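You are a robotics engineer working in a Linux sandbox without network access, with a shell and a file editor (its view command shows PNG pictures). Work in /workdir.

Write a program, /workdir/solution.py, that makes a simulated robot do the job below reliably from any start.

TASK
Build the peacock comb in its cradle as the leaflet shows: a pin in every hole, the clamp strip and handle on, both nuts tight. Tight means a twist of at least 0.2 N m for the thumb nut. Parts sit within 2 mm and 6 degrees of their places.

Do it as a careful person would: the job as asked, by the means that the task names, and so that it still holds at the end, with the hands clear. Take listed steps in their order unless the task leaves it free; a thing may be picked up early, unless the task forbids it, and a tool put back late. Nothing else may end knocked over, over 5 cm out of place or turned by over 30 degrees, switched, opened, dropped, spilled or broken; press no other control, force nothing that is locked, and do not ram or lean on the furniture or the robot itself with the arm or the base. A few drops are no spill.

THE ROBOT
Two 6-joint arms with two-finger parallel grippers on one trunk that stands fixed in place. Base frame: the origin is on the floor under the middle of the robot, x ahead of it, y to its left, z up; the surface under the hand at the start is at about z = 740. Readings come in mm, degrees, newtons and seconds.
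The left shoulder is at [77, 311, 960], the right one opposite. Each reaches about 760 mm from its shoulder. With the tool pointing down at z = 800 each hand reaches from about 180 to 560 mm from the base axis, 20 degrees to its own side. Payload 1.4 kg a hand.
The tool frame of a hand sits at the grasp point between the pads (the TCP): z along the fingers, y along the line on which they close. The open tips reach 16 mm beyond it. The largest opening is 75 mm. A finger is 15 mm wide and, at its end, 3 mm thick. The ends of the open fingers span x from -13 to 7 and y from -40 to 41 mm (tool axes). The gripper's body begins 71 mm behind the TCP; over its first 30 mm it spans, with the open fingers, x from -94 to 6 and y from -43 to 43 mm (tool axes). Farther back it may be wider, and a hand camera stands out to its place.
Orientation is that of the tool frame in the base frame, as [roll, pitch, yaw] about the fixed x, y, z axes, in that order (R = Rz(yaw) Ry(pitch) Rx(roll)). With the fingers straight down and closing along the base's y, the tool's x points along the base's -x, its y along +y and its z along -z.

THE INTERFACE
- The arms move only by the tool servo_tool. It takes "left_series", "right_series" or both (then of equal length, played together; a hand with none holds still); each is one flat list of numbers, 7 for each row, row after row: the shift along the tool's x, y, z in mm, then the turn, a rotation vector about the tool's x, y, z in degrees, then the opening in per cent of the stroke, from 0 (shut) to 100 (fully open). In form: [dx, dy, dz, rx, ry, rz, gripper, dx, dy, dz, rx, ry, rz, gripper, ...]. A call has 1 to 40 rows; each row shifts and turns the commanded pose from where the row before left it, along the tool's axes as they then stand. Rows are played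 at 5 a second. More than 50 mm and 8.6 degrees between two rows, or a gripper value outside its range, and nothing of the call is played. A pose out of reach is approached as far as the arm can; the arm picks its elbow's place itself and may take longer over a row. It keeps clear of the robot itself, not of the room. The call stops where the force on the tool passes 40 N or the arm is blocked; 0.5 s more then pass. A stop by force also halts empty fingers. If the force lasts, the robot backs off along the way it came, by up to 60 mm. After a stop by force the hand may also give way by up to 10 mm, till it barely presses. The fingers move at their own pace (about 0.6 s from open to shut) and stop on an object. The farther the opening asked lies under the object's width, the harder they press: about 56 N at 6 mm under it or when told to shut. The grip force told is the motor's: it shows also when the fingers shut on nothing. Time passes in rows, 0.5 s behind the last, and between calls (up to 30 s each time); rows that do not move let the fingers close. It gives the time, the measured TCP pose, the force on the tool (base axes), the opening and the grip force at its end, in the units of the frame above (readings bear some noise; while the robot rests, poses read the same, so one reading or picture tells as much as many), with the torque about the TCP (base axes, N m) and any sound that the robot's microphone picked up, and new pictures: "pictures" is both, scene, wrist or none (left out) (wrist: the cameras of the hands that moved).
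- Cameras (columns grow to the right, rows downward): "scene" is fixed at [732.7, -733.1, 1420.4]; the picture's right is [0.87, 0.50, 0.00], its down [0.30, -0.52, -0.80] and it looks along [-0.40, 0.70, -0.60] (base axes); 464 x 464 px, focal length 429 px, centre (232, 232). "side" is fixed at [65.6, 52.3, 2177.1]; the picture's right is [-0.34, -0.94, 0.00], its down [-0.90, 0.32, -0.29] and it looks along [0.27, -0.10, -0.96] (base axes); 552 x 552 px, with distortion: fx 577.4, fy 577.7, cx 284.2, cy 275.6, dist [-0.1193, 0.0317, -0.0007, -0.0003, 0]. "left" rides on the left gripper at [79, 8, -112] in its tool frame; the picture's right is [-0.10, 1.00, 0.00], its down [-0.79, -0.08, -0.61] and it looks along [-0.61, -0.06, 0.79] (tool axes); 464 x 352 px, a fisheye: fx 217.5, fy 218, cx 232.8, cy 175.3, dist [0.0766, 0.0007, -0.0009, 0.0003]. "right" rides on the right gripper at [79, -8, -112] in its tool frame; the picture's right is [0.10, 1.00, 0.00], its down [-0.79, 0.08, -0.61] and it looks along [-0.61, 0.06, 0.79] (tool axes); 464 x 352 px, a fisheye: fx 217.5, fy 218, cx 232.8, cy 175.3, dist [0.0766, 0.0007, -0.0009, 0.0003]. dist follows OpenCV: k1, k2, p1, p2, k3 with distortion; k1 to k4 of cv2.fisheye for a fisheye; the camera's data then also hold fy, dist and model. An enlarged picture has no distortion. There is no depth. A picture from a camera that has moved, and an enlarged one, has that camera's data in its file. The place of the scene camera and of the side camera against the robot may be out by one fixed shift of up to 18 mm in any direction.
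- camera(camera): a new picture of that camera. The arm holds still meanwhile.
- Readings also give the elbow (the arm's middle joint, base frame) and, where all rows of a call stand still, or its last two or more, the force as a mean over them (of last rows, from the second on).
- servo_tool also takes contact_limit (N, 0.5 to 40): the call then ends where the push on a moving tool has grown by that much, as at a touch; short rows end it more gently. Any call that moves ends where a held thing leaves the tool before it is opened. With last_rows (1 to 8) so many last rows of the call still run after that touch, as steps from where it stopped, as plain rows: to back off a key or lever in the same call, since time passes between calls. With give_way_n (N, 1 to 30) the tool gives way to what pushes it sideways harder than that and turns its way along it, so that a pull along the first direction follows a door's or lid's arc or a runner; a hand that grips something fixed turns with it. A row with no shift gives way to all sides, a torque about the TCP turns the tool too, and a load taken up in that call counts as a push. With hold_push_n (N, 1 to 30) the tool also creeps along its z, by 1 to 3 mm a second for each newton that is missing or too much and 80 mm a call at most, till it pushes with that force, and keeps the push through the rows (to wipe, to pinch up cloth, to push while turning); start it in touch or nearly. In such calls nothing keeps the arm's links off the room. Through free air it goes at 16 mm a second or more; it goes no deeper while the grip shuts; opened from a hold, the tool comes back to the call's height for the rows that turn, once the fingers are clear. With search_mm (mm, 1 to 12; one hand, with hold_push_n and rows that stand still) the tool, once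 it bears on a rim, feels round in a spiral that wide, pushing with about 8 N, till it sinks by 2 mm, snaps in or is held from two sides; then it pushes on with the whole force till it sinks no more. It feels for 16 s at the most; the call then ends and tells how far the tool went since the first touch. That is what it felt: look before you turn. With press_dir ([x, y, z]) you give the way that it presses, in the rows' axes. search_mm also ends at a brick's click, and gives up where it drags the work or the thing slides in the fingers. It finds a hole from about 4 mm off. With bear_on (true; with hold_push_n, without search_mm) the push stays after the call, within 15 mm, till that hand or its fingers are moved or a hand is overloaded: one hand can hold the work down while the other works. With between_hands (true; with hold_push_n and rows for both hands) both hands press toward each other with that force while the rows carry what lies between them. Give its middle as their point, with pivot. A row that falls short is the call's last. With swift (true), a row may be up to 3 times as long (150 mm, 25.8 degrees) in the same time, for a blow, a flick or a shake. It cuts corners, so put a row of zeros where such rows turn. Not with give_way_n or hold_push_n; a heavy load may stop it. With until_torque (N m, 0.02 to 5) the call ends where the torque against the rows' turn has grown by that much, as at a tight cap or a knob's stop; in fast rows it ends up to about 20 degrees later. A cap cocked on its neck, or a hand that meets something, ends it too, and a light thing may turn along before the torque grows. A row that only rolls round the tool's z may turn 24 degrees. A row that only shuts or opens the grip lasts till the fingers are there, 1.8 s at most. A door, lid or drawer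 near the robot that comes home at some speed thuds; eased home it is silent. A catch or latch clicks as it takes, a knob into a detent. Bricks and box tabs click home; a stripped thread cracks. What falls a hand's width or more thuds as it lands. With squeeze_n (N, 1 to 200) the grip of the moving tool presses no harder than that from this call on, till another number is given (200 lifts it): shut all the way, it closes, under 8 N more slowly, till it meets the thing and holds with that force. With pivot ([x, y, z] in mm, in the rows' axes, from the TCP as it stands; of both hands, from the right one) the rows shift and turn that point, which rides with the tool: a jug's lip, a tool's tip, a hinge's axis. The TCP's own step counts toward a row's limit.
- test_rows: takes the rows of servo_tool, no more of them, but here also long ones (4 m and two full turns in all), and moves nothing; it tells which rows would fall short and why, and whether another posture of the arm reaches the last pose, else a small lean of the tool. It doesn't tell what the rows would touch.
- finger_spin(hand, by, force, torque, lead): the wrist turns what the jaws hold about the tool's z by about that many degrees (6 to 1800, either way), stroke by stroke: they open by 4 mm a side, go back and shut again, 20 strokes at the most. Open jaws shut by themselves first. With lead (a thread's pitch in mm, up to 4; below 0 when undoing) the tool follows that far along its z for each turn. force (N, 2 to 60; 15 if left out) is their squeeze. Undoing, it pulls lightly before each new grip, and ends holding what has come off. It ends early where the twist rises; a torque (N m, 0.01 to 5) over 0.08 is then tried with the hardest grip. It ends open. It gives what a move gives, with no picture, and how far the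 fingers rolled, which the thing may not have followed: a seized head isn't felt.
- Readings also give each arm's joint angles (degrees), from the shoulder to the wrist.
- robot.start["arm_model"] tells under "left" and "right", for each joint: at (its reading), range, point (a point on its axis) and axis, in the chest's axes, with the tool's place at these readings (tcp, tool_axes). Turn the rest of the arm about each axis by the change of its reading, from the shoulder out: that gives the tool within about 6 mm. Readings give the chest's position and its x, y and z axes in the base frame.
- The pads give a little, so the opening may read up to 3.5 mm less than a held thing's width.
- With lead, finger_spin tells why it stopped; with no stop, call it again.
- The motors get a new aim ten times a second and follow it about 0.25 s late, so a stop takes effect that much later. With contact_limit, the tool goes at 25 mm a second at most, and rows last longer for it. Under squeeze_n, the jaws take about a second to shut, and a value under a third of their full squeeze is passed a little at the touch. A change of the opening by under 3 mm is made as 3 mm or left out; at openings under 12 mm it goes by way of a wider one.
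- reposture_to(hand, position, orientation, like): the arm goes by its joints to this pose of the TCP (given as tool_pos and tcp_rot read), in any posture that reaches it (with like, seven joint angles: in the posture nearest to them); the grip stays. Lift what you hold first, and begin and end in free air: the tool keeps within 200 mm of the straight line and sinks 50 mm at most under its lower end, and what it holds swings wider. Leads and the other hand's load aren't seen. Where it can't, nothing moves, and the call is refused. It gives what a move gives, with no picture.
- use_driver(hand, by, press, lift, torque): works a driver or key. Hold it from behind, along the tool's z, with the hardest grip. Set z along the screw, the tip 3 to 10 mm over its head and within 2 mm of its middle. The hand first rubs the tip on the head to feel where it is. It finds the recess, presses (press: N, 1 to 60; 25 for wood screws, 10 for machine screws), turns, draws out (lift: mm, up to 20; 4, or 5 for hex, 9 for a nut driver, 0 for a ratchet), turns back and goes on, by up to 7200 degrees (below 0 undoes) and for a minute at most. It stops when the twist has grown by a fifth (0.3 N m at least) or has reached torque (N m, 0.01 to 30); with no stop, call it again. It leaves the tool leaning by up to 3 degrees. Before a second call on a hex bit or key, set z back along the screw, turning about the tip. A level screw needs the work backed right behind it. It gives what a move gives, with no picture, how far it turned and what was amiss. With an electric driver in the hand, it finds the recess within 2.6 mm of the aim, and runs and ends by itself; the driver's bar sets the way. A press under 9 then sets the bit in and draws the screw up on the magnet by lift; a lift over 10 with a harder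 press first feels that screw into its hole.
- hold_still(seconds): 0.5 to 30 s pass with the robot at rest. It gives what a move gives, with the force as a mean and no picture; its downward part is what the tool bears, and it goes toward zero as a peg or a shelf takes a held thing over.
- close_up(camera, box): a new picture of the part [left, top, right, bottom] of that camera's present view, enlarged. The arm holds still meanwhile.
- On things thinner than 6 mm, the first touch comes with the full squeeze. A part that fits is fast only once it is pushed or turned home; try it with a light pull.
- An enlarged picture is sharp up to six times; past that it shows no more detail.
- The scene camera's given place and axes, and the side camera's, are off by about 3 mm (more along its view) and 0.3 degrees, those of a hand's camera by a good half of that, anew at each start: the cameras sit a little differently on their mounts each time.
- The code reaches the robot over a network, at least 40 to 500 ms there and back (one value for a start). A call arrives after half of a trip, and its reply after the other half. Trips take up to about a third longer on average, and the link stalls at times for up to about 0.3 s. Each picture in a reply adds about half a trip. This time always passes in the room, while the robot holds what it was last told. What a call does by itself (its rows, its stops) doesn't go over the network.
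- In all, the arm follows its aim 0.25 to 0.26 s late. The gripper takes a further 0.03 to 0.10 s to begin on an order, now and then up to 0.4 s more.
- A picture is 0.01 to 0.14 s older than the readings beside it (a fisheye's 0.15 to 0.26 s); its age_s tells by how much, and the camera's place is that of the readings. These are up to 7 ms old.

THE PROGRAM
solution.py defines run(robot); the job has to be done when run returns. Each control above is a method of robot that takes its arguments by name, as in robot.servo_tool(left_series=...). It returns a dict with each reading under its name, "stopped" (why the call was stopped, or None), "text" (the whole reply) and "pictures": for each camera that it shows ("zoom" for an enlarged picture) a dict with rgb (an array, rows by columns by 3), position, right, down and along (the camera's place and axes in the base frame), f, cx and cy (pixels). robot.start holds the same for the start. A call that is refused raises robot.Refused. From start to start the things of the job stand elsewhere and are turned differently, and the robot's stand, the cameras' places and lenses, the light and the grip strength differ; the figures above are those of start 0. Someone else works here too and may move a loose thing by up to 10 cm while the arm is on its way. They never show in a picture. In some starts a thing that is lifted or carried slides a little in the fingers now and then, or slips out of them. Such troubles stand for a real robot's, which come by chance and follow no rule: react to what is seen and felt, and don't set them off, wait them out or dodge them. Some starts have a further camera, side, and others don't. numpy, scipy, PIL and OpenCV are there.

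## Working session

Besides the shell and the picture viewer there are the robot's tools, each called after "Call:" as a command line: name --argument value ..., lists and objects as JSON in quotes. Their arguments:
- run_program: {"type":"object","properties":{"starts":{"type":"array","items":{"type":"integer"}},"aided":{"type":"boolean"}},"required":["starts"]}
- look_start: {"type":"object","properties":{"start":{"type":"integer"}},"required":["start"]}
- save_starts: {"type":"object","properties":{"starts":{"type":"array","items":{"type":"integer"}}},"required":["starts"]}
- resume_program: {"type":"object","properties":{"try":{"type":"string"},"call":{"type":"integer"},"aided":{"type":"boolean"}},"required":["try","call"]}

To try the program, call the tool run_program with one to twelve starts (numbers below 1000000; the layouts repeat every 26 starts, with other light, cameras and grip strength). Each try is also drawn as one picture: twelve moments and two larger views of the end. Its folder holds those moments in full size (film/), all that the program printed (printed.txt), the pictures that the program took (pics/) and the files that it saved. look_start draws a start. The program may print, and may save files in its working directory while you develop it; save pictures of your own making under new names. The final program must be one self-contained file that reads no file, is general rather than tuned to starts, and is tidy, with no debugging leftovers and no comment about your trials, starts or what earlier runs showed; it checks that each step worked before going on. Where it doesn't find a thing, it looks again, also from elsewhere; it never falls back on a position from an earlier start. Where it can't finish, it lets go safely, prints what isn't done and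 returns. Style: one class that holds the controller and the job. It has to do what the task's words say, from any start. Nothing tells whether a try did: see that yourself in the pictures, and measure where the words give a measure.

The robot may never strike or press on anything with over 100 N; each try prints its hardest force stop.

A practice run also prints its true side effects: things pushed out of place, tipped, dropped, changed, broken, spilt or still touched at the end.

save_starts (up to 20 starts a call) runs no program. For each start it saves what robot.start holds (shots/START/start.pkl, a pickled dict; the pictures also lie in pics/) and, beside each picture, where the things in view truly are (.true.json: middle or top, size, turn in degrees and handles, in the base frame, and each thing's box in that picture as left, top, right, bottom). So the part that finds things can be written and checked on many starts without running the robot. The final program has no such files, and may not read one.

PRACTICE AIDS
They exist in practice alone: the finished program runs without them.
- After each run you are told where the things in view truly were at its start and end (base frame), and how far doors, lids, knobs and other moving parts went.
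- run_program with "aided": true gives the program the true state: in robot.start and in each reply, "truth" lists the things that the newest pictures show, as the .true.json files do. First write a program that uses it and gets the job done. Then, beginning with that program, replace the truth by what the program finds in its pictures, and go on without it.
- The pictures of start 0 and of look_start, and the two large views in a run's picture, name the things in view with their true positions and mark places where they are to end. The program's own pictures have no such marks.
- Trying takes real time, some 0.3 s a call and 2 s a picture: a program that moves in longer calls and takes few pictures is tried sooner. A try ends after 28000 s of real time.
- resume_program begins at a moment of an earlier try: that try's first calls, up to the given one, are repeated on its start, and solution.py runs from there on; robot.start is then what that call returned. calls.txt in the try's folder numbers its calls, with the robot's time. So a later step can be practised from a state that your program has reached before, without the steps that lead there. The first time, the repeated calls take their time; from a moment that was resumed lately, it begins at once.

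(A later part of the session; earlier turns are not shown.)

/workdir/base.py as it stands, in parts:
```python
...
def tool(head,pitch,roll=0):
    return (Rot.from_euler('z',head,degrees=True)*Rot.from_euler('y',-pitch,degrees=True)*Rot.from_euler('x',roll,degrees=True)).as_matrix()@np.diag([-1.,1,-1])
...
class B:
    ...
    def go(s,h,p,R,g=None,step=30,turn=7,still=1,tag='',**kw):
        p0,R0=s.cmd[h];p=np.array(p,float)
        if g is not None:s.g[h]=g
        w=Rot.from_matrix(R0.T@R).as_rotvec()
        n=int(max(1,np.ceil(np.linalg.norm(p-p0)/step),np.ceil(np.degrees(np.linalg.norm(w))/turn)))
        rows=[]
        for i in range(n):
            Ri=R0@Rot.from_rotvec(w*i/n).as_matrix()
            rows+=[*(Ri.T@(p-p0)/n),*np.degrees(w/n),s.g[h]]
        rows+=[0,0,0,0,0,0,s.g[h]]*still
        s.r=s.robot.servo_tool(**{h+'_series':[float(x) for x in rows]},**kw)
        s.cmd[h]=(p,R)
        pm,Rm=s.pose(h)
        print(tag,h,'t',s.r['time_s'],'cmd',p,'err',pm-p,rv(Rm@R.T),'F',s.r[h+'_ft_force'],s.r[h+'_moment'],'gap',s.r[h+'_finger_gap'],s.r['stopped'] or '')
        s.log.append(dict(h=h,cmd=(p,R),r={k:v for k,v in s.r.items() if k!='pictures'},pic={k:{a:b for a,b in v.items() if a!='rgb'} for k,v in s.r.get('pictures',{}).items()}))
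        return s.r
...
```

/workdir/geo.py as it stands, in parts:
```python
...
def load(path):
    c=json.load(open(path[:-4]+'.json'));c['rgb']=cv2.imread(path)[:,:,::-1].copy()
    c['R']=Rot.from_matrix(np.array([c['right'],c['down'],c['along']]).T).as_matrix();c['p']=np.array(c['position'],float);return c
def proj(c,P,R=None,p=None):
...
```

```bash
mkdir -p /workdir/src; cd /workdir; cat > src/a_core.py <<'EOF'
"""Builds the peacock comb: eight pins, the clamp strip, the handle and two thumb nuts.

The arms' readings are too coarse for this, so the hand cameras are used as the measure: shapes of
the kit are fitted to the edges in their pictures. All poses are 4 x 4 matrices in mm. The kit frame
has its origin on the floor under the middle of the comb bar, y along the bar and z up.
"""
from types import SimpleNamespace

import cv2
import numpy as np
from scipy.spatial import ConvexHull
from scipy.spatial.transform import Rotation

X, Y, Z = np.eye(3)
DEG = np.pi / 180


# ---------------------------------------------------------------- poses

def unit(v):
    return v / (np.linalg.norm(v, axis=-1, keepdims=True) + 1e-12)


def frame(p=(0, 0, 0), R=None):
    T = np.eye(4)
    T[:3, 3] = p
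    if R is not None:
        T[:3, :3] = R
    return T


def spin(vector):
    """Rotation matrix of a rotation vector in degrees."""
    return Rotation.from_rotvec(np.asarray(vector, float) * DEG).as_matrix()


def turn_of(R):
    """Rotation vector, in degrees, of a rotation matrix."""
    return Rotation.from_matrix(R).as_rotvec() / DEG


def inv(T):
    return frame(-T[:3, :3].T @ T[:3, 3], T[:3, :3].T)


def at(T, points):
    return np.asarray(points, float) @ T[:3, :3].T + T[:3, 3]


def nudge(step, pivot):
    """The motion that turns by step[3:] about the pivot and shifts by step[:3]."""
    R = spin(step[3:])
    return frame(pivot + step[:3] - R @ pivot, R)


def between(A, B, pivot):
    """The step that takes pose A to pose B, about the pivot."""
    D = B @ inv(A)
    return np.r_[at(D, pivot) - pivot, turn_of(D[:3, :3])]


def lean(heading, pitch, roll=0.0):
    """Tool axes with the fingers pitched from straight down toward the heading."""
    return spin(Z * heading) @ spin(-Y * pitch) @ spin(X * roll) @ np.diag([-1.0, 1.0, -1.0])


def spread(shift, turn, axes=np.eye(3)):
    """Covariance of a step with these deviations along and about the given axes."""
    A = np.kron(np.eye(2), axes)
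    return A @ np.diag(np.r_[np.broadcast_to(shift, 3), np.broadcast_to(turn, 3)] ** 2) @ A.T


# ---------------------------------------------------------------- shapes

UNKNOWN, MAPLE, PLY, TABLE, WALNUT, HOLE, RED, BRASS, STEEL, ROBOT = range(10)
SHADE = np.array([0, 1, 1, -1, -1, -1, -1, 0, 0, 0])


def solid(points, material):
    """A convex solid: its face planes, and its edges cut into short pieces."""
    points = np.asarray(points, float)
    hull = ConvexHull(points)
    pieces = []
    for i, (corners, others) in enumerate(zip(hull.simplices, hull.neighbors)):
        for k, j in enumerate(others):
            m, n = hull.equations[i, :3], hull.equations[j, :3]
            if i < j and m @ n < 0.9999:
                a, b = points[np.delete(corners, k)]
                cuts = np.linspace(a, b, int(np.linalg.norm(b - a) / 6) + 2)
                pieces += [(p, q, m, n) for p, q in zip(cuts, cuts[1:])]
    middle = (points.min(0) + points.max(0)) / 2
    return SimpleNamespace(planes=np.unique(hull.equations.round(5), axis=0), edges=np.array(pieces),
                           middle=middle, radius=np.linalg.norm(points - middle, axis=1).max(),
                           points=points, material=material)


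def block(xs, ys, zs, material):
    return solid([(x, y, z) for x in xs for y in ys for z in zs], material)


def turned(profile, material, place=(0, 0, 0), axes=np.eye(3), sides=24):
    """A convex solid of revolution from (radius, height) pairs."""
    angles = np.arange(sides) * 2 * np.pi / sides
    grow = 2 / (1 + np.cos(np.pi / sides))
    points = [(grow * r * np.cos(a), grow * r * np.sin(a), z) for r, z in profile for a in angles]
    return solid(at(frame(place, axes), points), material)


def shape(solids):
    return SimpleNamespace(solids=solids, edges=np.concatenate([s.edges for s in solids]),
                           points=np.concatenate([s.points for s in solids]))


def cast(origin, rays, scene):
    """Distance, material and face normal where each ray first meets the (shape, pose) pairs."""
    reach = np.full(len(rays), np.inf)
    material = np.zeros(len(rays), int)
    normal = np.zeros((len(rays), 3))
    for body, T in scene:
        o, d = at(inv(T), origin), rays @ T[:3, :3]
        for s in body.solids:
            c = s.middle - o
            near = np.flatnonzero(c @ c - (d @ c) ** 2 < s.radius ** 2)
            if not len(near):
                continue
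            slope = d[near] @ s.planes[:, :3].T + 1e-12
            t = -(s.planes[:, :3] @ o + s.planes[:, 3]) / slope
            entries = np.where(slope < 0, t, -np.inf)
            enter = entries.max(1)
            hit = (enter < np.where(slope > 0, t, np.inf).min(1)) & (enter > 0) & (enter < reach[near])
            reach[near[hit]] = enter[hit]
            material[near[hit]] = s.material
            normal[near[hit]] = s.planes[entries[hit].argmax(1), :3] @ T[:3, :3].T
    return reach, material, normal


EOF
cat > src/b_kit.py <<'EOF'
# ---------------------------------------------------------------- the kit's measures

TABLE_TOP, BOARD_TOP, BAR_TOP, STUD_TOP = 740.0, 753.0, 807.0, 846.0
BOARD_X, BOARD_Y = (-180.0, 120.0), (-410.0, 410.0)
SIDES = {'left': 1, 'right': -1}
NEAR_ROW = [(-11.0, y) for y in (77.0, 33.0, -11.0, -55.0)]
FAR_ROW = [(11.0, y) for y in (55.0, 11.0, -33.0, -77.0)]
RACK_X, RACK_Y = 20.0, (200.0, 242.0, 284.0, 326.0)
STUD_Y = 108.0
PIN_HEAD, PIN_SHANK = 12.0, 50.0
STRIP_THICK, FOOT_THICK, NUT_HIGH, NUT_WIDE = 8.0, 3.0, 15.0, 26.0
GRIP_HEIGHT = 34.0


def bore(radius, x, y, z):
    return turned([(radius, -0.02), (radius, 0.02)], HOLE, (x, y, z), sides=16)


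def kit_shape():
    solids = [block(BOARD_X, BOARD_Y, (TABLE_TOP, BOARD_TOP), PLY),
              block((-21, 21), (-125, 125), (795, BAR_TOP), MAPLE)]
    for s in (1, -1):
        solids += [block((-29.5, 29.5), (93 * s, 135 * s), (BOARD_TOP, 795), WALNUT),
                   block((-29.5, 29.5), (125.3 * s, 135 * s), (795, 803), WALNUT),
                   block((-29.5, -21.3), (93 * s, 125.3 * s), (795, 803), WALNUT),
                   block((21.3, 29.5), (93 * s, 125.3 * s), (795, 803), WALNUT),
                   block((8, 32), (174 * s, 352 * s), (791, BAR_TOP), WALNUT),
                   block((8, 32), (174 * s, 186 * s), (BOARD_TOP, 791), WALNUT),
                   block((8, 32), (340 * s, 352 * s), (BOARD_TOP, 791), WALNUT),
                   turned([(3, BAR_TOP), (3, 841.5), (1, STUD_TOP)], STEEL, (0, STUD_Y * s, 0), sides=16)]
    return shape(solids)


def hand_shape(gap):
    """Both fingers and the gripper's body, in the tool frame."""
    solids = [block((-94, 6), (-48, 48), (-100, -62), ROBOT), block((-74, -14), (-32, 32), (-200, -100), ROBOT)]
    for s in (1, -1):
        corners = [(7, 0, 16), (-5.7, 0, 16), (7, 2.5, 16), (-5.7, 2.5, 16),
                   (7, 0, -62), (-72, 0, -62), (7, 38, -62), (-72, 38, -62)]
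        solids.append(solid([(x, s * (y + gap / 2), z) for x, y, z in corners], ROBOT))
    return shape(solids)


KIT = kit_shape()
DESK = shape([block((-240, 500), (-700, 700), (700, TABLE_TOP), TABLE)])
PIN = shape([turned([(6, 0), (6, PIN_HEAD)], BRASS),
             turned([(0.6, -PIN_SHANK), (1.5, 3 - PIN_SHANK), (1.5, 0)], STEEL, sides=12)])
STRIP = shape([block((-19, 19), (-125, 125), (0, STRIP_THICK), WALNUT)]
              + [bore(3.75, 0, STUD_Y * s, STRIP_THICK) for s in (1, -1)])
HANDLE = shape([block((-11, 11), (63 * s, 121 * s), (0, FOOT_THICK), BRASS) for s in (1, -1)]
               + [block((-11, 11), (63 * s, 66 * s), (FOOT_THICK, 44), BRASS) for s in (1, -1)]
               + [turned([(7, -63), (9.5, -35), (10, 0), (9.5, 35), (7, 63)], RED, (0, 0, GRIP_HEIGHT), spin(X * 90))])
NUT = shape([turned([(13, 5), (13, NUT_HIGH)], BRASS, sides=32), turned([(8, 0), (8, 5)], BRASS),
             bore(3.1, 0, 0, NUT_HIGH)])


EOF
cat > src/c_vision.py <<'EOF'
# ---------------------------------------------------------------- pictures

def make_view(picture):
    """A picture with its lens; its pose is the camera's as read, in the base frame."""
    axes = np.array([picture['right'], picture['down'], picture['along']], float).T
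    rgb = np.asarray(picture['rgb'])[:, :, :3].astype(np.float32)
    return SimpleNamespace(
        rgb=rgb, smooth=cv2.GaussianBlur(rgb, (0, 0), 0.6), maps={},
        pose=frame(picture['position'], Rotation.from_matrix(axes).as_matrix()),
        f=np.array([picture['f'], picture.get('fy', picture['f'])], float),
        centre=np.array([picture['cx'], picture['cy']], float) - 0.5,
        lens=picture.get('model'), dist=picture.get('dist'), size=np.array(rgb.shape[1::-1]))


def project(view, points):
    """Pixels of points; those behind the camera land far outside the picture."""
    x, y, z = np.moveaxis((points - view.pose[:3, 3]) @ view.pose[:3, :3], -1, 0)
    r = np.hypot(x, y) + 1e-9
    if view.lens == 'fisheye':
        k = view.dist
        t = np.arctan2(r, z)
        seen = t < 1.0
        scale = t * (1 + t * t * (k[0] + t * t * (k[1] + t * t * (k[2] + t * t * k[3])))) / r
        x, y = x * scale, y * scale
    else:
        seen = z > r * (0.8 if view.lens else 0.2)
        z = np.where(seen, z, 1e9)
        x, y = x / z, y / z
        if view.lens:
            k1, k2, p1, p2, k3 = view.dist
            s = x * x + y * y
            scale = 1 + s * (k1 + s * (k2 + s * k3))
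            x, y = (x * scale + 2 * p1 * x * y + p2 * (s + 2 * x * x),
                    y * scale + 2 * p2 * x * y + p1 * (s + 2 * y * y))
    return np.where(seen[..., None], np.stack([x, y], -1) * view.f + view.centre, -1e4)


def inside(view, pixels, margin=2):
    return ((pixels > margin) & (pixels < view.size - 1 - margin)).all(-1)


def sample(image, pixels):
    """Interpolated picture values at an array of pixels (rows by columns by 2)."""
    return cv2.remap(image, pixels.astype(np.float32), None, cv2.INTER_LINEAR, borderMode=cv2.BORDER_REPLICATE)


def outline(view, body, T, others=(), spacing=3.0):
    """Points on the edges of a shape that should show in the view, with the kind of each edge."""
    eye = view.pose[:3, 3]
    a, b, m, n = np.moveaxis(body.edges, 1, 0)
    to_eye = at(inv(T), eye) - a
    front_m, front_n = (m * to_eye).sum(1) > 0, (n * to_eye).sum(1) > 0
    keep = (front_m != front_n) | (front_m & ((m * n).sum(1) < 0.5))
    a, b = at(T, a[keep]), at(T, b[keep])
    ua, ub = project(view, a), project(view, b)
    keep = (inside(view, ua) | inside(view, ub)) & (np.minimum(ua, ub) > -9e3).all(1)
    a, b, length = a[keep], b[keep], np.linalg.norm(ub - ua, axis=1)[keep] + 1e-9
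    marks = np.arange(spacing / 2, length.sum(), spacing)
    k = np.searchsorted(np.cumsum(length), marks)
    points = b[k] + (a[k] - b[k]) * ((np.cumsum(length)[k] - marks) / length[k])[:, None]
    along = unit(b[k] - a[k])
    rays = unit(points - eye)
    across = unit(np.cross(rays, along))
    aside = across * 1.0 / view.f[0]
    reach, material, normal = cast(eye, unit(np.concatenate([rays - aside, rays + aside])), [(body, T), *others])
    reach, material, normal = reach.reshape(2, -1), material.reshape(2, -1), normal.reshape(2, -1, 3)
    distance = np.linalg.norm(points - eye, axis=1)
    same = material[0] == material[1]
    fold = (normal[0] * normal[1]).sum(1) < 0.7
    sign = (SHADE[material[1]] - SHADE[material[0]]) // 2 * (SHADE[material].prod(0) != 0)
    weight = np.where(sign != 0, 1.0, np.where(same, 0.4, 0.7))
    keep = (reach.min(0) > distance * (1 - 6 / view.f[0]) - 0.5) & (~same | fold) & inside(view, project(view, points))
    return SimpleNamespace(points=points[keep], along=along[keep], across=across[keep], sign=sign[keep],
                           weight=weight[keep], material=material.T[keep])


def normals(view, points, along, across):
    """Pixels of edge points, and the picture's direction across each edge."""
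    u = project(view, points)
    t = unit(project(view, points + along * 0.1) - u)
    n = np.stack([-t[..., 1], t[..., 0]], -1)
    side = ((project(view, points + across * 0.1) - u) * n).sum(-1, keepdims=True)
    return u, n * np.sign(side)


def edge_candidates(view, line, u, n, reach, count=4):
    """The strongest steps in the picture across each edge point: offsets in pixels, and strengths."""
    offsets = np.arange(-reach - 2, reach + 2.5, 1.0)
    t = np.stack([-n[:, 1], n[:, 0]], 1)
    pixels = u[:, None] + n[:, None] * offsets[:, None]
    profile = sum(sample(view.smooth, pixels + t[:, None] * s) for s in (-1, 0, 1)) / 3
    step = (profile[:, 2:] - profile[:, :-2]) / 2
    slope = np.where(line.sign[:, None] != 0, step.mean(2) * line.sign[:, None], np.sqrt((step ** 2).mean(2)))
    slope = np.maximum(slope, 0) * inside(view, pixels[:, 1:-1], 1)
    before, here, after = slope[:, :-2], slope[:, 1:-1], slope[:, 2:]
    contrast = here / (profile[:, 2:-2].mean(2) + 15)
    strength = np.where((here >= before) & (here > after), contrast ** 2 / (contrast ** 2 + 0.06 ** 2), 0)
    place = offsets[2:-2] + (after - before) / (2 * np.maximum(2 * here - before - after, 1e-6))
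    best = np.argsort(-strength * (1 + 0.1 * contrast), axis=1)[:, :count]
    return np.take_along_axis(np.clip(place, -99, 99), best, 1), np.take_along_axis(strength, best, 1)


def fit(views, body, T, cov, pivot=None, others=(), spacing=3.0, passes=(10, 4, 2), guess=None, starts=24):
    """Moves a shape from pose T, within the covariance, onto the edges in the views.

    The result has the pose, its covariance, and the share of the expected edges that was found.
    """
    pivot = T[:3, 3].copy() if pivot is None else pivot
    prior, T = T, T if guess is None else guess
    stiffness = np.linalg.inv(cov + np.eye(6) * 1e-8)
    random = np.random.default_rng(0)
    result = SimpleNamespace(pose=T, cov=cov, found=0.0, count=0, support=0.0)
    for index, reach in enumerate(passes):
        rows = []
        base = between(prior, T, pivot)
        moved = pivot + base[:3]
        for view in views:
            line = outline(view, body, T, [*others, *getattr(view, 'hidden', ())], spacing)
            if len(line.points):
                u, n = normals(view, line.points, line.along, line.across)
                slide = np.stack([((project(view, line.points + e * 0.05) - u) * n).sum(1) / 0.05 for e in (X, Y, Z)], 1)
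                rows.append((np.c_[slide, np.cross(line.points - moved, slide) * DEG], line.weight,
                             *edge_candidates(view, line, u, n, reach)))
        if not rows:
            return result
        J, weight, place, strength = (np.concatenate(c) for c in zip(*rows))
        trust = weight * min(1.0, 150 / len(J))
        steps = np.zeros((1, 6))
        if index == 0:
            tries = random.multivariate_normal(np.zeros(6), cov, starts)
            size = np.sqrt(((tries @ J.T) ** 2).mean(1, keepdims=True))
            steps = np.r_[steps, tries * np.minimum(1, 0.5 * reach / (size + 1e-9))]
        for width in np.geomspace(max(0.3 * reach, 0.8), max(0.1 * reach, 0.6), 8):
            miss = place - (steps @ J.T)[:, :, None]
            match = strength * np.exp(-0.5 * (miss / width) ** 2)
            pull = trust[:, None] * match / (match.sum(2, keepdims=True) + 0.25) / width ** 2
            H = np.einsum('mn,ni,nj->mij', pull.sum(2), J, J, optimize=True) + stiffness
            steps = np.linalg.solve(H, ((pull * place).sum(2) @ J - stiffness @ base)[:, :, None])[:, :, 0]
        total = steps + base
        score = np.log1p(match.sum(2) / 0.25) @ trust - 0.5 * ((total @ stiffness) * total).sum(1)
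        best = score.argmax()
        T = nudge(steps[best], moved) @ T
        hits = match[best].max(1)
        result = SimpleNamespace(pose=T, cov=np.linalg.inv(H[best]), found=hits @ weight / weight.sum(),
                                 count=len(J), support=hits @ weight)
    return result


def edge_maps(view, blur):
    """How near each pixel is to a step of brightness (12 directions) or of colour (12 more)."""
    if blur not in view.maps:
        level = cv2.GaussianBlur(view.rgb.mean(2), (0, 0), 1.5) + 15
        gx, gy = (cv2.Sobel(view.smooth, cv2.CV_32F, *d) / 8 / level[:, :, None] for d in ((1, 0), (0, 1)))
        steps = [gx * np.cos(a) + gy * np.sin(a) for a in np.arange(12) * np.pi / 6]
        full = np.sqrt((gx ** 2 + gy ** 2).mean(2))
        maps = []
        for step in [np.maximum(s.mean(2), 0) for s in steps] + [np.sqrt((s ** 2).mean(2)) for s in steps]:
            strength = (step ** 2 / (step ** 2 + 0.08 ** 2) * (step > 0.88 * full)).astype(np.float32)
            near = cv2.GaussianBlur(cv2.dilate(strength, np.ones((blur | 1,) * 2, np.uint8)), (0, 0), blur / 2)
            maps.append(near - 0.7 * cv2.blur(near, (8 * blur + 1,) * 2))
        view.maps[blur] = np.array(maps)
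    return view.maps[blur]


def rate(view, line, motions, blur):
    """How well an outline lies on the picture's edges after each of many rigid motions."""
    scores = []
    for M in np.array_split(motions, len(motions) * len(line.points) // 200000 + 1):
        R = M[:, :3, :3].transpose(0, 2, 1)
        u, n = normals(view, line.points @ R + M[:, None, :3, 3], line.along @ R, line.across @ R)
        angle = np.arctan2(n[..., 1], n[..., 0]) + np.pi * (line.sign < 0)
        kind = np.round(angle / (np.pi / 6)).astype(int) % 12 + 12 * (line.sign == 0)
        seen = inside(view, u)
        column, row = np.moveaxis(np.round(u).astype(int) * seen[..., None], -1, 0)
        scores.append((edge_maps(view, blur)[kind, row, column] * seen) @ line.weight)
    return np.concatenate(scores)


def search(views, body, T, cov, pivot, others=(), spacing=6.0, count=3000, blurs=(6, 4, 3), keep=4):
    """The few best poses of a shape within a wide covariance, by trying many."""
    random = np.random.default_rng(0)
    lines = [outline(v, body, T, [*others, *getattr(v, 'hidden', ())], spacing) for v in views]
    steps = random.multivariate_normal(np.zeros(6), cov, count)
    for index, blur in enumerate(blurs):
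        if index:
            parents = np.repeat(steps[:count // 100], 30, 0)
            steps = np.r_[steps[:count // 100], parents + random.multivariate_normal(np.zeros(6), cov, len(parents)) * 0.35 ** index]
        motions = np.tile(np.eye(4), (len(steps), 1, 1))
        motions[:, :3, :3] = spin(steps[:, 3:])
        motions[:, :3, 3] = pivot + steps[:, :3] - motions[:, :3, :3] @ pivot
        order = np.argsort(-sum(rate(v, line, motions, blur) for v, line in zip(views, lines)))
        steps, motions = steps[order], motions[order]
    return [M @ T for M in motions[:keep]]


EOF
cat > dv.py <<'EOF'
"""dev helpers"""
import json,pickle,glob,time,sys
exec(''.join(open(f).read() for f in sorted(glob.glob('/workdir/src/[a-d]_*.py'))))
np.set_printoptions(precision=2,suppress=True,linewidth=220)
def loadpic(path):
    c=json.load(open(path[:-4]+'.json'));c['rgb']=cv2.imread(path)[:,:,::-1].copy();return c
def draw(view,things,others=(),s=2,sp=3.0):
    im=cv2.resize(view.rgb.astype(np.uint8),None,fx=s,fy=s,interpolation=cv2.INTER_CUBIC)
    for i,(b,T) in enumerate(things):
        l=outline(view,b,T,[*others,*[t for j,t in enumerate(things) if j!=i],*getattr(view,'hidden',())],sp)
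        for u,sg in zip(project(view,l.points),l.sign):
            cv2.circle(im,tuple(int(round(x)) for x in ((u+.5)*s-.5)*4),3,(0,255,0) if sg else (0,255,255),-1,cv2.LINE_AA,2)
    return im
def save(ims,path,cols=2):
    h=max(i.shape[0] for i in ims);w=max(i.shape[1] for i in ims);rows=(len(ims)+cols-1)//cols
    M=np.zeros((h*rows,w*min(cols,len(ims)),3),np.uint8)
    for k,i in enumerate(ims): M[k//cols*h:k//cols*h+i.shape[0],k%cols*w:k%cols*w+i.shape[1]]=i
    cv2.imwrite(path,M[:,:,::-1])
def tcp(r,h): return frame(r[h+'_tool_pos'],Rotation.from_euler('xyz',r[h+'_tcp_rot'],degrees=True).as_matrix())
EOF
cat > tmp/t1.py <<'EOF'
exec(open('/workdir/dv.py').read())
out={}
for st,y0 in ((0,-20),(5,-70),(9,80)):
    d=f'runs/005_start{st}';L=[e for e in pickle.load(open(d+'/log.pkl','rb')) if e['h'] in e['pic']]
    files=sorted(f for f in glob.glob(d+'/pics/*.png') if ('right' in f or 'left' in f) and '000_' not in f)
    K=frame((511,y0,0));ims=[];res=[]
    for e,f in zip(L,files):
        h=e['h'];v=make_view(loadpic(f));T=inv(K)@tcp(e['r'],h);v.pose=inv(K)@v.pose
        v.hidden=[(hand_shape(e['r'][h+'_finger_gap']),T)]
        t0=time.time();piv=T[:3,3];cov=spread(7,3);oth=[(DESK,np.eye(4))]
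        G=search([v],KIT,np.eye(4),cov,piv,oth);t1=time.time()
        rs=[fit([v],KIT,np.eye(4),cov,piv,oth,guess=g) for g in G[:2]];r=max(rs,key=lambda r:r.support)
        D=inv(r.pose);print(st,h,between(T,D@T,piv),'found %.2f n %d'%(r.found,r.count),np.sqrt(np.diag(r.cov)),'%.2f %.2f'%(t1-t0,time.time()-t1))
        v.pose=D@v.pose;v.hidden=[(v.hidden[0][0],D@T)]
        ims.append(draw(v,[(KIT,np.eye(4))],oth));res.append(dict(h=h,f=f,r=e['r'],true=D@T,cam=v.pose,cov=r.cov,found=r.found,cmd=e['cmd'],K=K))
    out[st]=res
    if st==5: save([ims[i] for i in (0,3,6,9,13,16)],'tmp/a.png',2)
pickle.dump(out,open('tmp/cal.pkl','wb'))
EOF
python3 tmp/t1.py > tmp/o.txt; head -60 tmp/o.txt
```

```text
0 right [-4.37 -0.46  0.42  1.67  0.83 -2.83] found 0.59 n 653 [0.56 0.56 0.44 0.1  0.15 0.1 ] 0.85 0.09
0 right [-3.91 -0.28 -0.62  2.6   0.53 -1.69] found 0.59 n 480 [0.37 0.44 0.29 0.14 0.11 0.16] 0.66 0.07
0 right [-3.6  -0.43 -0.64  2.56  0.59 -1.71] found 0.57 n 491 [0.35 0.33 0.25 0.12 0.1  0.15] 0.77 0.07
0 right [-3.69 -2.07 -1.32  1.68  1.06 -2.63] found 0.46 n 797 [0.22 0.31 0.23 0.1  0.11 0.12] 0.94 0.10
0 right [-3.77 -1.86 -1.93  1.67  1.14 -2.54] found 0.51 n 794 [0.23 0.29 0.23 0.08 0.11 0.09] 0.94 0.11
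0 right [-2.54 -4.58 -4.7   1.52  1.78 -1.66] found 0.55 n 782 [0.3  0.19 0.32 0.07 0.11 0.09] 0.92 0.11
0 right [-1.77 -6.79 -4.69  1.61  1.53 -1.68] found 0.63 n 635 [0.27 0.25 0.33 0.09 0.1  0.11] 0.79 0.09
0 right [-1.   -6.99 -4.15  1.61  1.54 -1.64] found 0.62 n 677 [0.24 0.2  0.26 0.08 0.09 0.1 ] 0.82 0.10
0 right [-3.65 -3.46 -2.97  1.4   1.56 -2.13] found 0.55 n 803 [0.35 0.23 0.47 0.09 0.12 0.09] 0.99 0.12
0 right [-3.49 -3.76 -0.14  0.72  2.12 -2.25] found 0.69 n 447 [0.2  0.2  0.24 0.09 0.08 0.07] 0.68 0.08
0 right [-0.92 -2.67 -1.99  1.47  0.47 -2.65] found 0.58 n 658 [0.31 0.26 0.55 0.1  0.13 0.1 ] 0.87 0.10
0 right [-2.27 -7.19  0.07  0.17  2.74 -1.99] found 0.70 n 330 [0.15 0.38 0.21 0.07 0.06 0.05] 0.63 0.06
0 right [-3.   -4.03  1.22  0.77  1.8  -2.44] found 0.62 n 441 [0.37 0.55 0.24 0.08 0.11 0.1 ] 0.74 0.08
0 right [-2.58 -3.93  0.75  1.11  2.13 -2.71] found 0.54 n 397 [0.4  0.61 0.17 0.08 0.16 0.1 ] 0.71 0.08
0 right [-4.24 -4.59  0.01  0.78  1.06 -3.05] found 0.59 n 366 [0.26 0.61 0.19 0.13 0.11 0.11] 0.67 0.07
0 right [-1.51 -4.   -2.49  1.21  1.36 -2.59] found 0.60 n 427 [0.34 0.34 0.52 0.06 0.24 0.06] 0.69 0.09
0 right [-0.64 -4.05 -1.7   0.66  0.87 -3.06] found 0.39 n 430 [0.21 0.54 0.99 0.09 0.29 0.08] 0.71 0.07
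0 right [-2.78 -0.19  2.27  1.09  1.53 -2.88] found 0.65 n 403 [0.2  0.43 0.65 0.08 0.18 0.06] 0.69 0.08
0 right [-3.08  2.25  3.9  -0.06  0.75 -3.31] found 0.66 n 419 [0.62 1.05 0.94 0.11 0.21 0.06] 0.66 0.08
0 right [-3.73  0.95  0.88  1.27  0.69 -2.73] found 0.66 n 674 [0.76 0.74 0.57 0.12 0.19 0.09] 0.84 0.09
0 left [-2.28 -0.29 -0.26  0.49  0.36 -0.59] found 0.66 n 687 [0.53 0.47 0.43 0.08 0.15 0.08] 0.85 0.10
0 left [-1.47 -2.28 -0.18  0.24  0.62 -0.82] found 0.60 n 548 [0.37 0.43 0.33 0.13 0.11 0.14] 0.73 0.08
0 left [-1.54 -2.02 -0.2   0.21  0.55 -0.9 ] found 0.59 n 543 [0.33 0.31 0.26 0.11 0.1  0.14] 0.71 0.08
0 left [ 0.38 -0.76 -1.79  0.9   0.36 -0.55] found 0.53 n 869 [0.25 0.25 0.22 0.07 0.1  0.08] 0.91 0.12
0 left [-1.28 -0.3  -1.87  0.97  0.45 -0.4 ] found 0.54 n 893 [0.22 0.26 0.2  0.07 0.11 0.06] 0.91 0.13
0 left [ 1.11  1.6  -4.91  1.1  -0.19 -0.83] found 0.59 n 734 [0.27 0.18 0.34 0.07 0.11 0.08] 0.82 0.10
0 left [ 0.67  2.44 -5.9   1.08 -0.39 -0.81] found 0.66 n 588 [0.25 0.24 0.39 0.1  0.11 0.1 ] 0.75 0.09
0 left [ 1.05  2.61 -5.77  1.16 -0.38 -0.79] found 0.65 n 632 [0.22 0.17 0.29 0.08 0.1  0.1 ] 0.78 0.10
0 left [-0.95 -1.02 -3.94  1.04  0.11 -0.95] found 0.59 n 787 [0.3  0.22 0.44 0.08 0.12 0.08] 0.88 0.11
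0 left [ 0.55  2.14 -2.56  1.22  0.23 -0.47] found 0.63 n 678 [0.31 0.23 0.56 0.11 0.12 0.1 ] 0.76 0.09
0 left [-1.69 -1.48 -0.85  1.02  0.34 -0.78] found 0.59 n 462 [0.19 0.24 0.23 0.09 0.07 0.06] 0.66 0.08
0 left [-0.67  2.63 -1.52  1.17  0.16 -0.25] found 0.71 n 334 [0.14 0.42 0.21 0.07 0.06 0.05] 0.60 0.06
0 left [-3.19 -1.72  0.21  0.48 -0.04 -0.54] found 0.67 n 465 [0.38 0.48 0.23 0.08 0.11 0.08] 0.67 0.08
0 left [-2.45 -1.56  1.5   0.44 -0.12 -0.6 ] found 0.58 n 462 [0.33 0.51 0.16 0.07 0.11 0.08] 0.65 0.08
0 left [-2.46  0.3  -0.47  0.57 -0.11 -0.42] found 0.62 n 415 [0.26 0.57 0.17 0.12 0.1  0.1 ] 0.68 0.07
0 left [ 0.47  1.57 -3.96  0.89 -0.1  -0.76] found 0.59 n 396 [0.32 0.26 0.42 0.06 0.2  0.07] 0.67 0.08
0 left [ 1.64  1.7  -4.01  0.78 -0.2  -0.64] found 0.42 n 420 [0.23 0.42 0.89 0.11 0.26 0.08] 0.65 0.07
0 left [ 0.69 -0.81  2.03  0.23  1.85 -0.97] found 0.56 n 502 [0.25 0.5  0.62 0.1  0.25 0.09] 0.67 0.08
0 left [-1.67 -2.4   0.45  0.94 -0.13 -0.38] found 0.71 n 382 [0.6  0.94 0.78 0.12 0.18 0.08] 0.64 0.08
0 left [-2.49 -0.68 -0.4   0.48  0.34 -0.81] found 0.73 n 685 [0.76 0.56 0.55 0.09 0.2  0.07] 0.85 0.09
5 right [-6.68  0.73  5.04 -0.81 -1.61 -1.53] found 0.58 n 600 [0.53 0.63 0.42 0.12 0.14 0.12] 0.76 0.09
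5 right [-7.12  1.94  4.77 -0.26 -1.61 -0.97] found 0.59 n 469 [0.34 0.47 0.29 0.15 0.11 0.17] 0.67 0.07
5 right [-6.35  1.89  5.12 -0.24 -1.51 -1.02] found 0.57 n 484 [0.32 0.36 0.25 0.13 0.1  0.16] 0.66 0.07
5 right [-5.85  1.4   3.22 -0.77 -1.93 -2.15] found 0.43 n 771 [0.25 0.33 0.26 0.12 0.11 0.15] 0.85 0.11
5 right [-6.62  1.02  3.41 -0.73 -1.83 -1.93] found 0.48 n 742 [0.27 0.4  0.34 0.14 0.12 0.14] 0.80 0.09
5 right [-4.07 -1.19  1.54  0.13 -1.79 -1.19] found 0.53 n 824 [0.31 0.19 0.31 0.07 0.11 0.09] 0.84 0.11
5 right [-4.74 -1.81  1.39  0.38 -1.99 -1.2 ] found 0.61 n 654 [0.27 0.27 0.31 0.09 0.1  0.11] 0.74 0.09
5 right [-4.35 -2.23  1.65  0.37 -1.96 -1.16] found 0.59 n 711 [0.24 0.24 0.26 0.09 0.1  0.1 ] 0.77 0.10
5 right [-4.68  1.89  1.86 -0.25 -1.92 -0.96] found 0.56 n 835 [0.38 0.21 0.52 0.1  0.12 0.1 ] 0.85 0.11
5 right [-3.55 -1.69  3.71 -0.75 -1.27 -0.98] found 0.66 n 467 [0.22 0.2  0.26 0.09 0.08 0.07] 0.63 0.08
5 right [-2.81  4.04  2.85 -0.61 -2.47 -1.38] found 0.58 n 630 [0.31 0.3  0.6  0.11 0.13 0.1 ] 0.70 0.09
5 right [-1.64 -6.78  1.34 -0.94 -0.92 -0.78] found 0.68 n 324 [0.18 0.66 0.23 0.08 0.07 0.06] 0.53 0.06
5 right [-2.44 -6.28  1.02 -1.31 -1.03 -0.45] found 0.57 n 442 [0.38 0.55 0.26 0.08 0.11 0.08] 0.64 0.07
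5 right [-2.62 -6.04  0.86 -1.24 -0.98 -0.49] found 0.45 n 450 [0.33 0.62 0.18 0.08 0.12 0.1 ] 0.65 0.08
5 right [-2.34 -5.42  3.12 -1.08 -1.66 -1.12] found 0.53 n 387 [0.27 0.85 0.22 0.17 0.11 0.15] 0.65 0.07
5 right [-2.48 -0.51  4.25 -0.29 -1.14 -1.37] found 0.50 n 573 [0.46 0.44 0.71 0.07 0.37 0.08] 0.67 0.09
5 right [-0.96 -0.47  3.91 -0.36 -1.44 -1.12] found 0.45 n 499 [0.26 0.56 1.25 0.09 0.39 0.07] 0.62 0.07
5 right [-3.53 -0.22  6.   -1.07 -1.02 -1.04] found 0.54 n 424 [0.28 0.45 0.68 0.06 0.23 0.07] 0.67 0.07
5 right [-0.82 -0.42  3.65 -0.73 -2.1  -0.59] found 0.49 n 434 [0.99 0.99 1.06 0.1  0.32 0.07] 0.64 0.08
5 right [-5.72  2.45  4.23 -1.16 -1.77 -1.04] found 0.62 n 619 [0.75 0.79 0.57 0.13 0.18 0.1 ] 0.74 0.09
```

View /workdir/tmp/a.png

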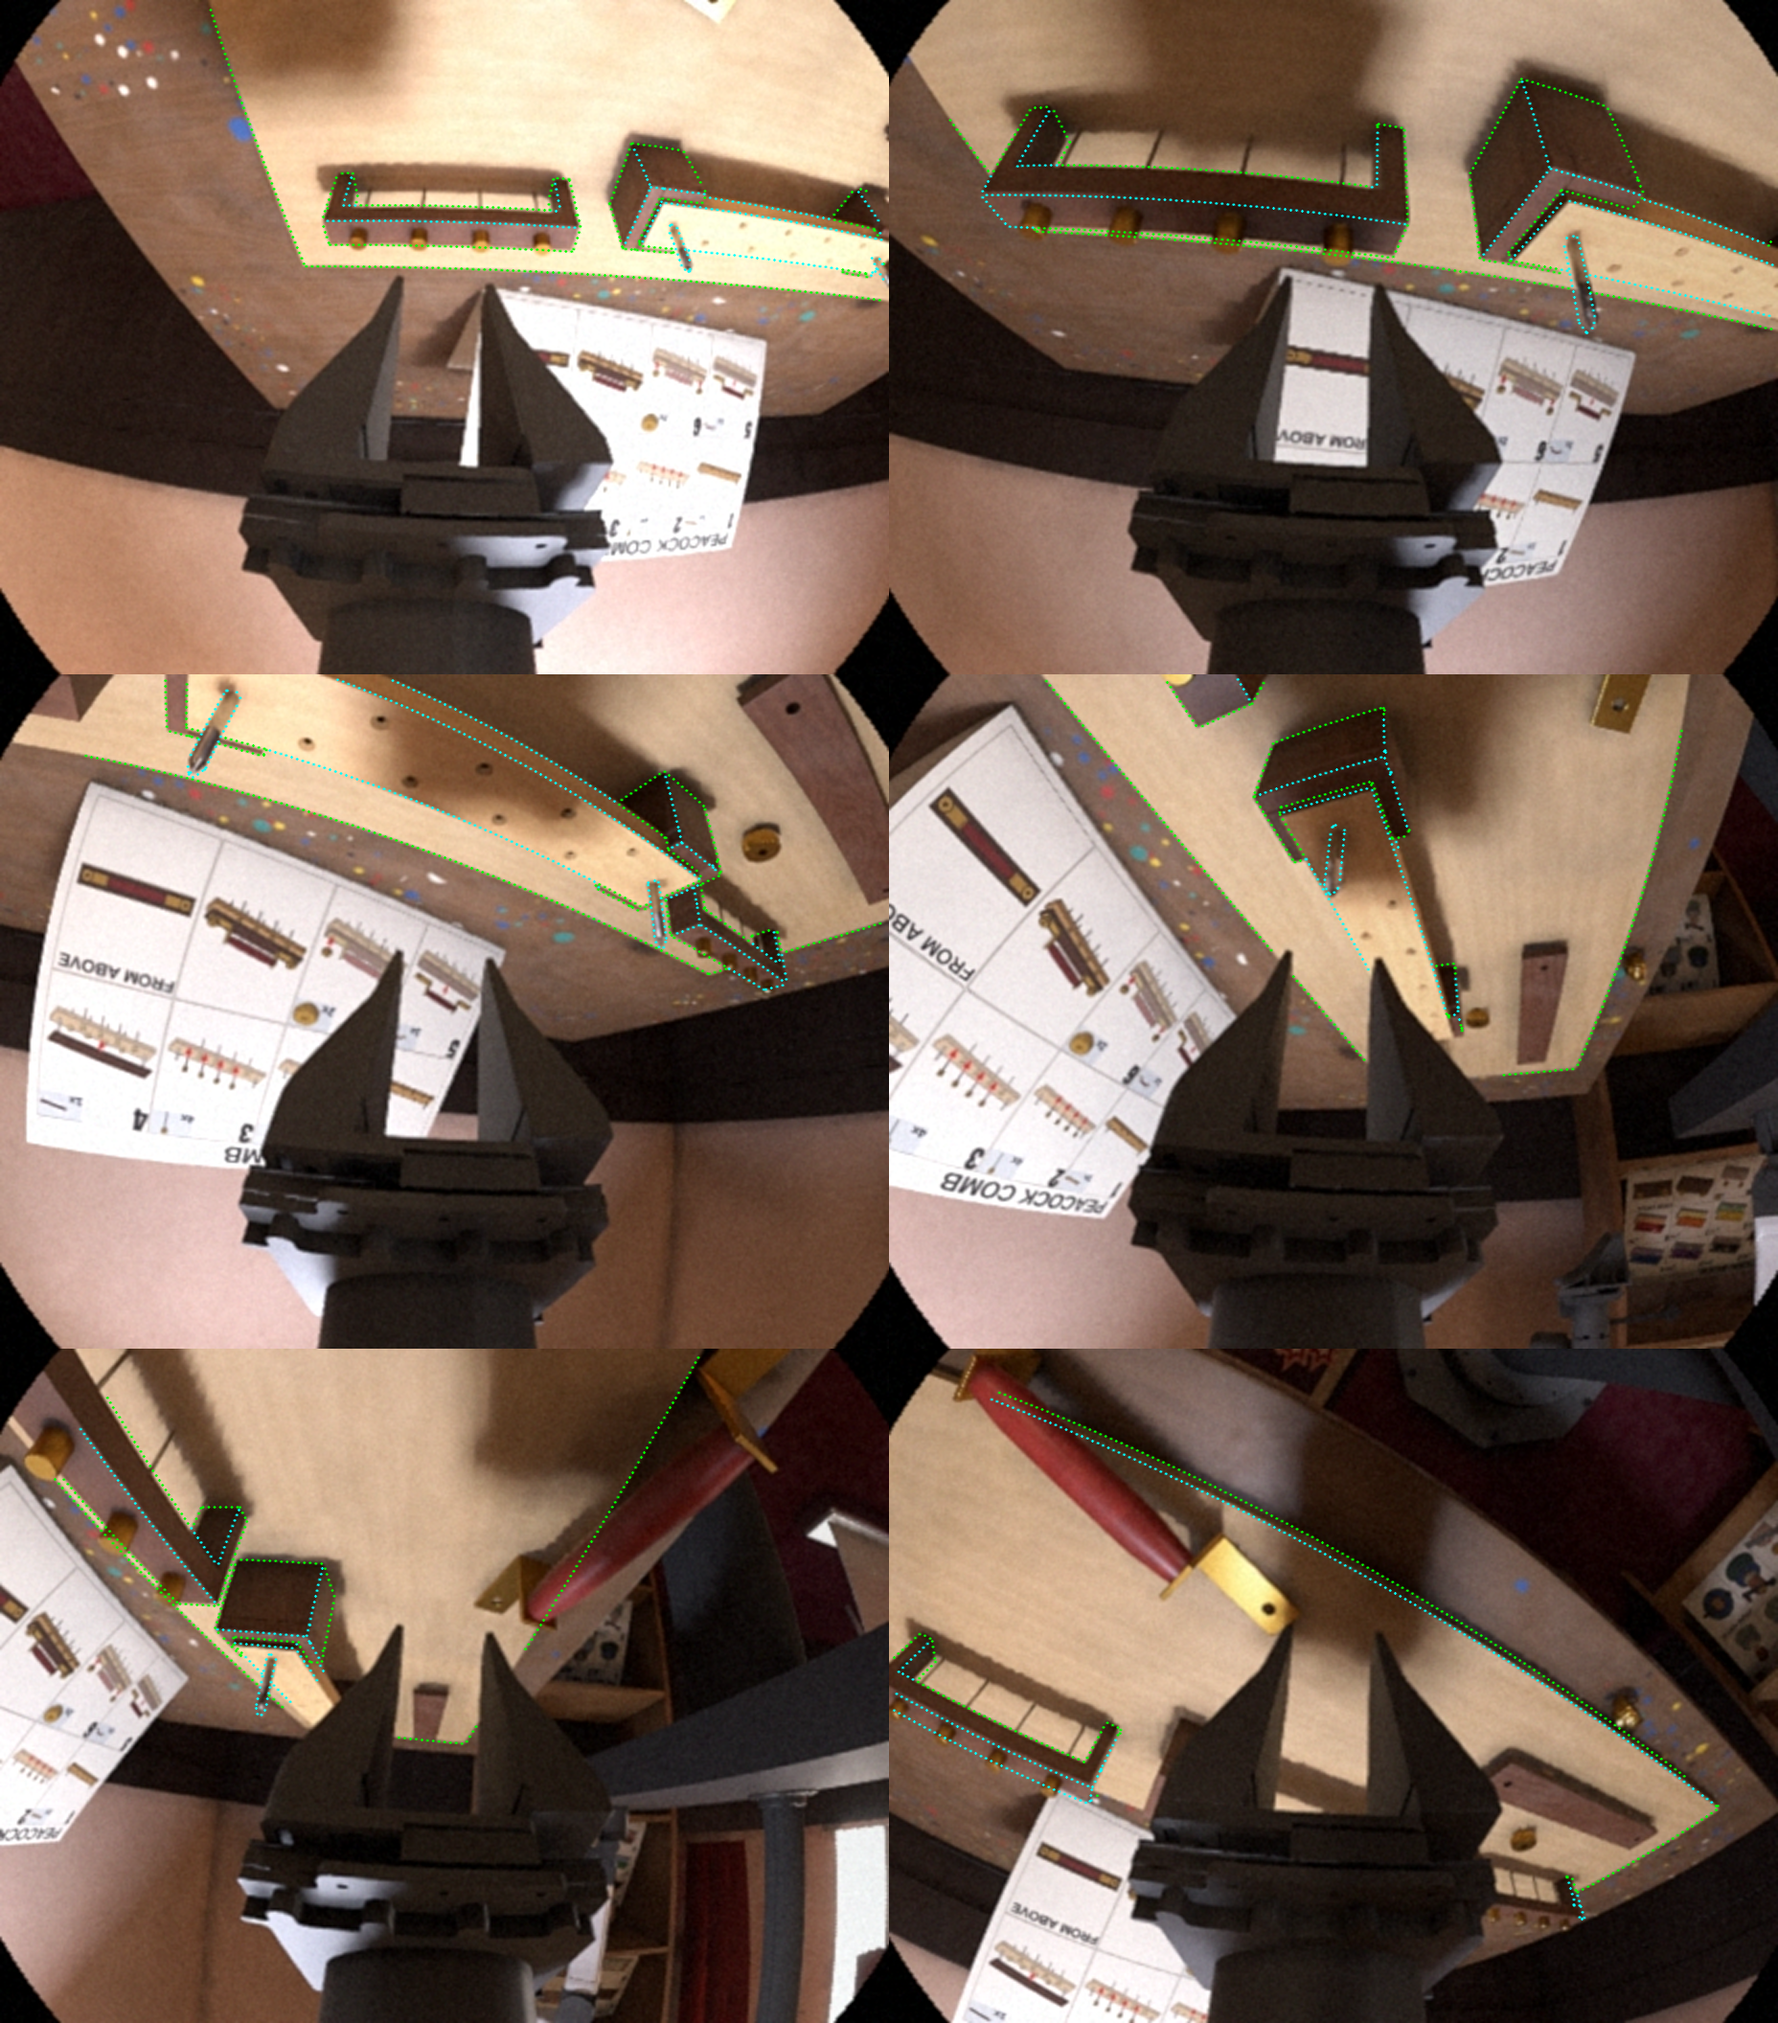

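```bash
cd /workdir; cat > tmp/ba.py <<'EOF'
exec(open('/workdir/dv.py').read())
cal=pickle.load(open('tmp/cal.pkl','rb'))
from collections import defaultdict
rows=[];keys={}
def grp(p):
    if abs(p[0])<4 and abs(abs(p[1])-108)<4 and p[2]>806: return None
    if p[0]<-170 or p[0]>110 or abs(p[1])>400: return 'board'
    if abs(p[1])>170: return 'rack'
    if abs(p[0])<=21.01 and abs(p[1])<=125.01 and (abs(abs(p[0])-21)<.01 or abs(abs(p[1])-125)<.01) and (p[2]>794.9): return 'bar'
    return 'cradle'
data=[]
for st in cal:
  for e in cal[st]:
    v=make_view(loadpic(e['f']));v.pose=e['cam'];hid=[(hand_shape(e['r'][e['h']+'_finger_gap']),e['true']),(DESK,np.eye(4))]
    l=outline(v,KIT,np.eye(4),hid,3);u,n=normals(v,l.points,l.along,l.across)
    sl=np.stack([((project(v,l.points+a*.05)-u)*n).sum(1)/.05 for a in (X,Y,Z)],1)
    pl,sg=edge_candidates(v,l,u,n,3)
    m=sg*np.exp(-.5*(pl/1.2)**2);k=m.argmax(1);o=pl[np.arange(len(k)),k];w=m.max(1)
    J=np.c_[sl,np.cross(l.points-e['true'][:3,3],sl)*DEG]
    D=[]
    for i,p in enumerate(l.points):
        g=grp(p);d={('bias',):l.sign[i]}
        if g:
          for ax in range(3):
            if abs(l.along[i,ax])<.1:
                sym=(ax==1) or (ax==0 and g in('bar','cradle'))
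                val=round(abs(p[ax]) if sym else p[ax],1)
                d[(g,ax,val)]=sl[i,ax]*(np.sign(p[ax]) if sym else 1)
        d[('radial',)]=((u[i]-v.centre)@n[i])/200*(np.linalg.norm(u[i]-v.centre)/200)**2
        D.append(d)
        for kk in d: keys.setdefault(kk,len(keys))
    data.append((J,D,o,w))
n=len(keys);x=np.zeros(n)
mats=[]
for J,D,o,w in data:
    A=np.zeros((len(o),n))
    for i,d in enumerate(D):
        for k,val in d.items(): A[i,keys[k]]=val
    mats.append(A)
fixed=[('bar',0,21.0),('bar',1,125.0),('bar',2,807.0),('rack',2,807.0),('board',2,753.0),('cradle',2,753.0),('rack',2,753.0),('board',1,410.0),('board',0,120.0),('board',0,-180.0),('board',2,740.0)]
res=[o*0 for J,D,o,w in data]
for it in range(6):
    H=np.eye(n)*.1;b=np.zeros(n)
    for k in fixed:
        if k in keys:H[keys[k],keys[k]]+=1e4
    for (J,D,o,w),A,r in zip(data,mats,res):
        ww=w/(1+(r/.3)**2);Hj=np.linalg.inv(J.T@(J*ww[:,None])+1e-3*np.eye(6));AJ=(A*ww[:,None]).T@J
        H+=A.T@(A*ww[:,None])-AJ@Hj@AJ.T;b+=A.T@(ww*o)-AJ@Hj@(J.T@(ww*o))
    x=np.linalg.solve(H,b);nr=[]
    for (J,D,o,w),A,r in zip(data,mats,res):
        ww=w/(1+(r/.3)**2);y=np.linalg.solve(J.T@(J*ww[:,None])+1e-3*np.eye(6),J.T@(ww*(o-A@x)));nr.append(o-A@x-J@y)
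    res=nr
C=np.linalg.inv(H)
for k in sorted(keys,key=str): print(k,'%.2f +- %.2f'%(x[keys[k]],np.sqrt(C[keys[k],keys[k]])*.3))
print(np.median(np.abs(np.concatenate(res))[np.concatenate([d[3] for d in data])>.5]))
EOF
python3 tmp/ba.py
cat base.py > solution.py; cat >> solution.py <<'EOF'
def run(robot):
    import builtins; builtins_print=print
    b=B(robot);y0=-70
    def zoom(h,P,s):
        c=b.r['pictures'][h];X=np.array(P)-c['position'];x=np.array([X@c['right'],X@c['down']]);r=np.linalg.norm(x);t=np.arctan2(r,X@c['along'])
        u=x/r*t*(1+.0766*t*t)*c['f']+[c['cx'],c['cy']];u=np.clip(u,s,[464-s,352-s])
        robot.close_up(camera=h,box=[int(u[0]-s),int(u[1]-s),int(u[0]+s),int(u[1]+s)])
    b.go('right',[280,-450,1010],tool(0,0));h='left'
    b.go(h,[400,200,950],tool(0,20))
    b.go(h,[560,214,840],tool(0,45),g=40,pictures='wrist',still=2);zoom(h,[531,214,790],55)
    b.go(h,[531,100,900],tool(-30,35))
    b.go(h,[540,10,870],tool(-30,35),pictures='wrist',still=2);zoom(h,[511,38,826],45);zoom(h,[510,-5,807],45)
    b.go(h,[440,80,900],tool(-30,10))
    b.go(h,[350,50,800],tool(-30,0),g=100,pictures='wrist',still=2);zoom(h,[315,63,753],40)
    b.go(h,[330,30,800],tool(-90,20),g=100,pictures='wrist',still=2);zoom(h,[315,63,753],40)
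    b.go(h,[470,110,820],tool(-90,40),g=0,pictures='wrist',still=4);zoom(h,[469,118,760],40)
    robot.close_up(camera=h,box=[192,110,272,190])
    b.save()
EOF
sed -i 's/^        print(tag,h/        if 0: print(tag,h/' solution.py
```

```text
('bar', 0, np.float64(21.0)) 0.01 +- 0.00
('bar', 1, np.float64(125.0)) -0.00 +- 0.00
('bar', 2, np.float64(795.0)) -1.29 +- 0.02
('bar', 2, np.float64(807.0)) 0.02 +- 0.00
('bias',) -0.07 +- 0.01
('board', 0, np.float64(-180.0)) 0.00 +- 0.00
('board', 0, np.float64(120.0)) -0.01 +- 0.00
('board', 1, np.float64(410.0)) -0.00 +- 0.00
('board', 2, np.float64(740.0)) 0.00 +- 0.00
('board', 2, np.float64(753.0)) -0.01 +- 0.00
('cradle', 0, np.float64(21.3)) 0.87 +- 0.03
('cradle', 0, np.float64(29.5)) 0.56 +- 0.01
('cradle', 1, np.float64(125.3)) -0.77 +- 0.05
('cradle', 1, np.float64(135.0)) 0.80 +- 0.02
('cradle', 1, np.float64(93.0)) 0.89 +- 0.03
('cradle', 2, np.float64(753.0)) -0.01 +- 0.00
('cradle', 2, np.float64(795.0)) -0.18 +- 0.08
('cradle', 2, np.float64(803.0)) -0.24 +- 0.01
('rack', 0, np.float64(32.0)) -0.47 +- 0.02
('rack', 0, np.float64(8.0)) -0.72 +- 0.01
('rack', 1, np.float64(174.0)) 1.60 +- 0.02
('rack', 1, np.float64(186.0)) -0.26 +- 0.03
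('rack', 1, np.float64(340.0)) 1.56 +- 0.04
('rack', 1, np.float64(352.0)) -0.76 +- 0.03
('rack', 2, np.float64(753.0)) 0.00 +- 0.00
('rack', 2, np.float64(791.0)) 2.23 +- 0.01
('rack', 2, np.float64(807.0)) -0.01 +- 0.00
('radial',) -0.14 +- 0.02
0.13384631449498488
```

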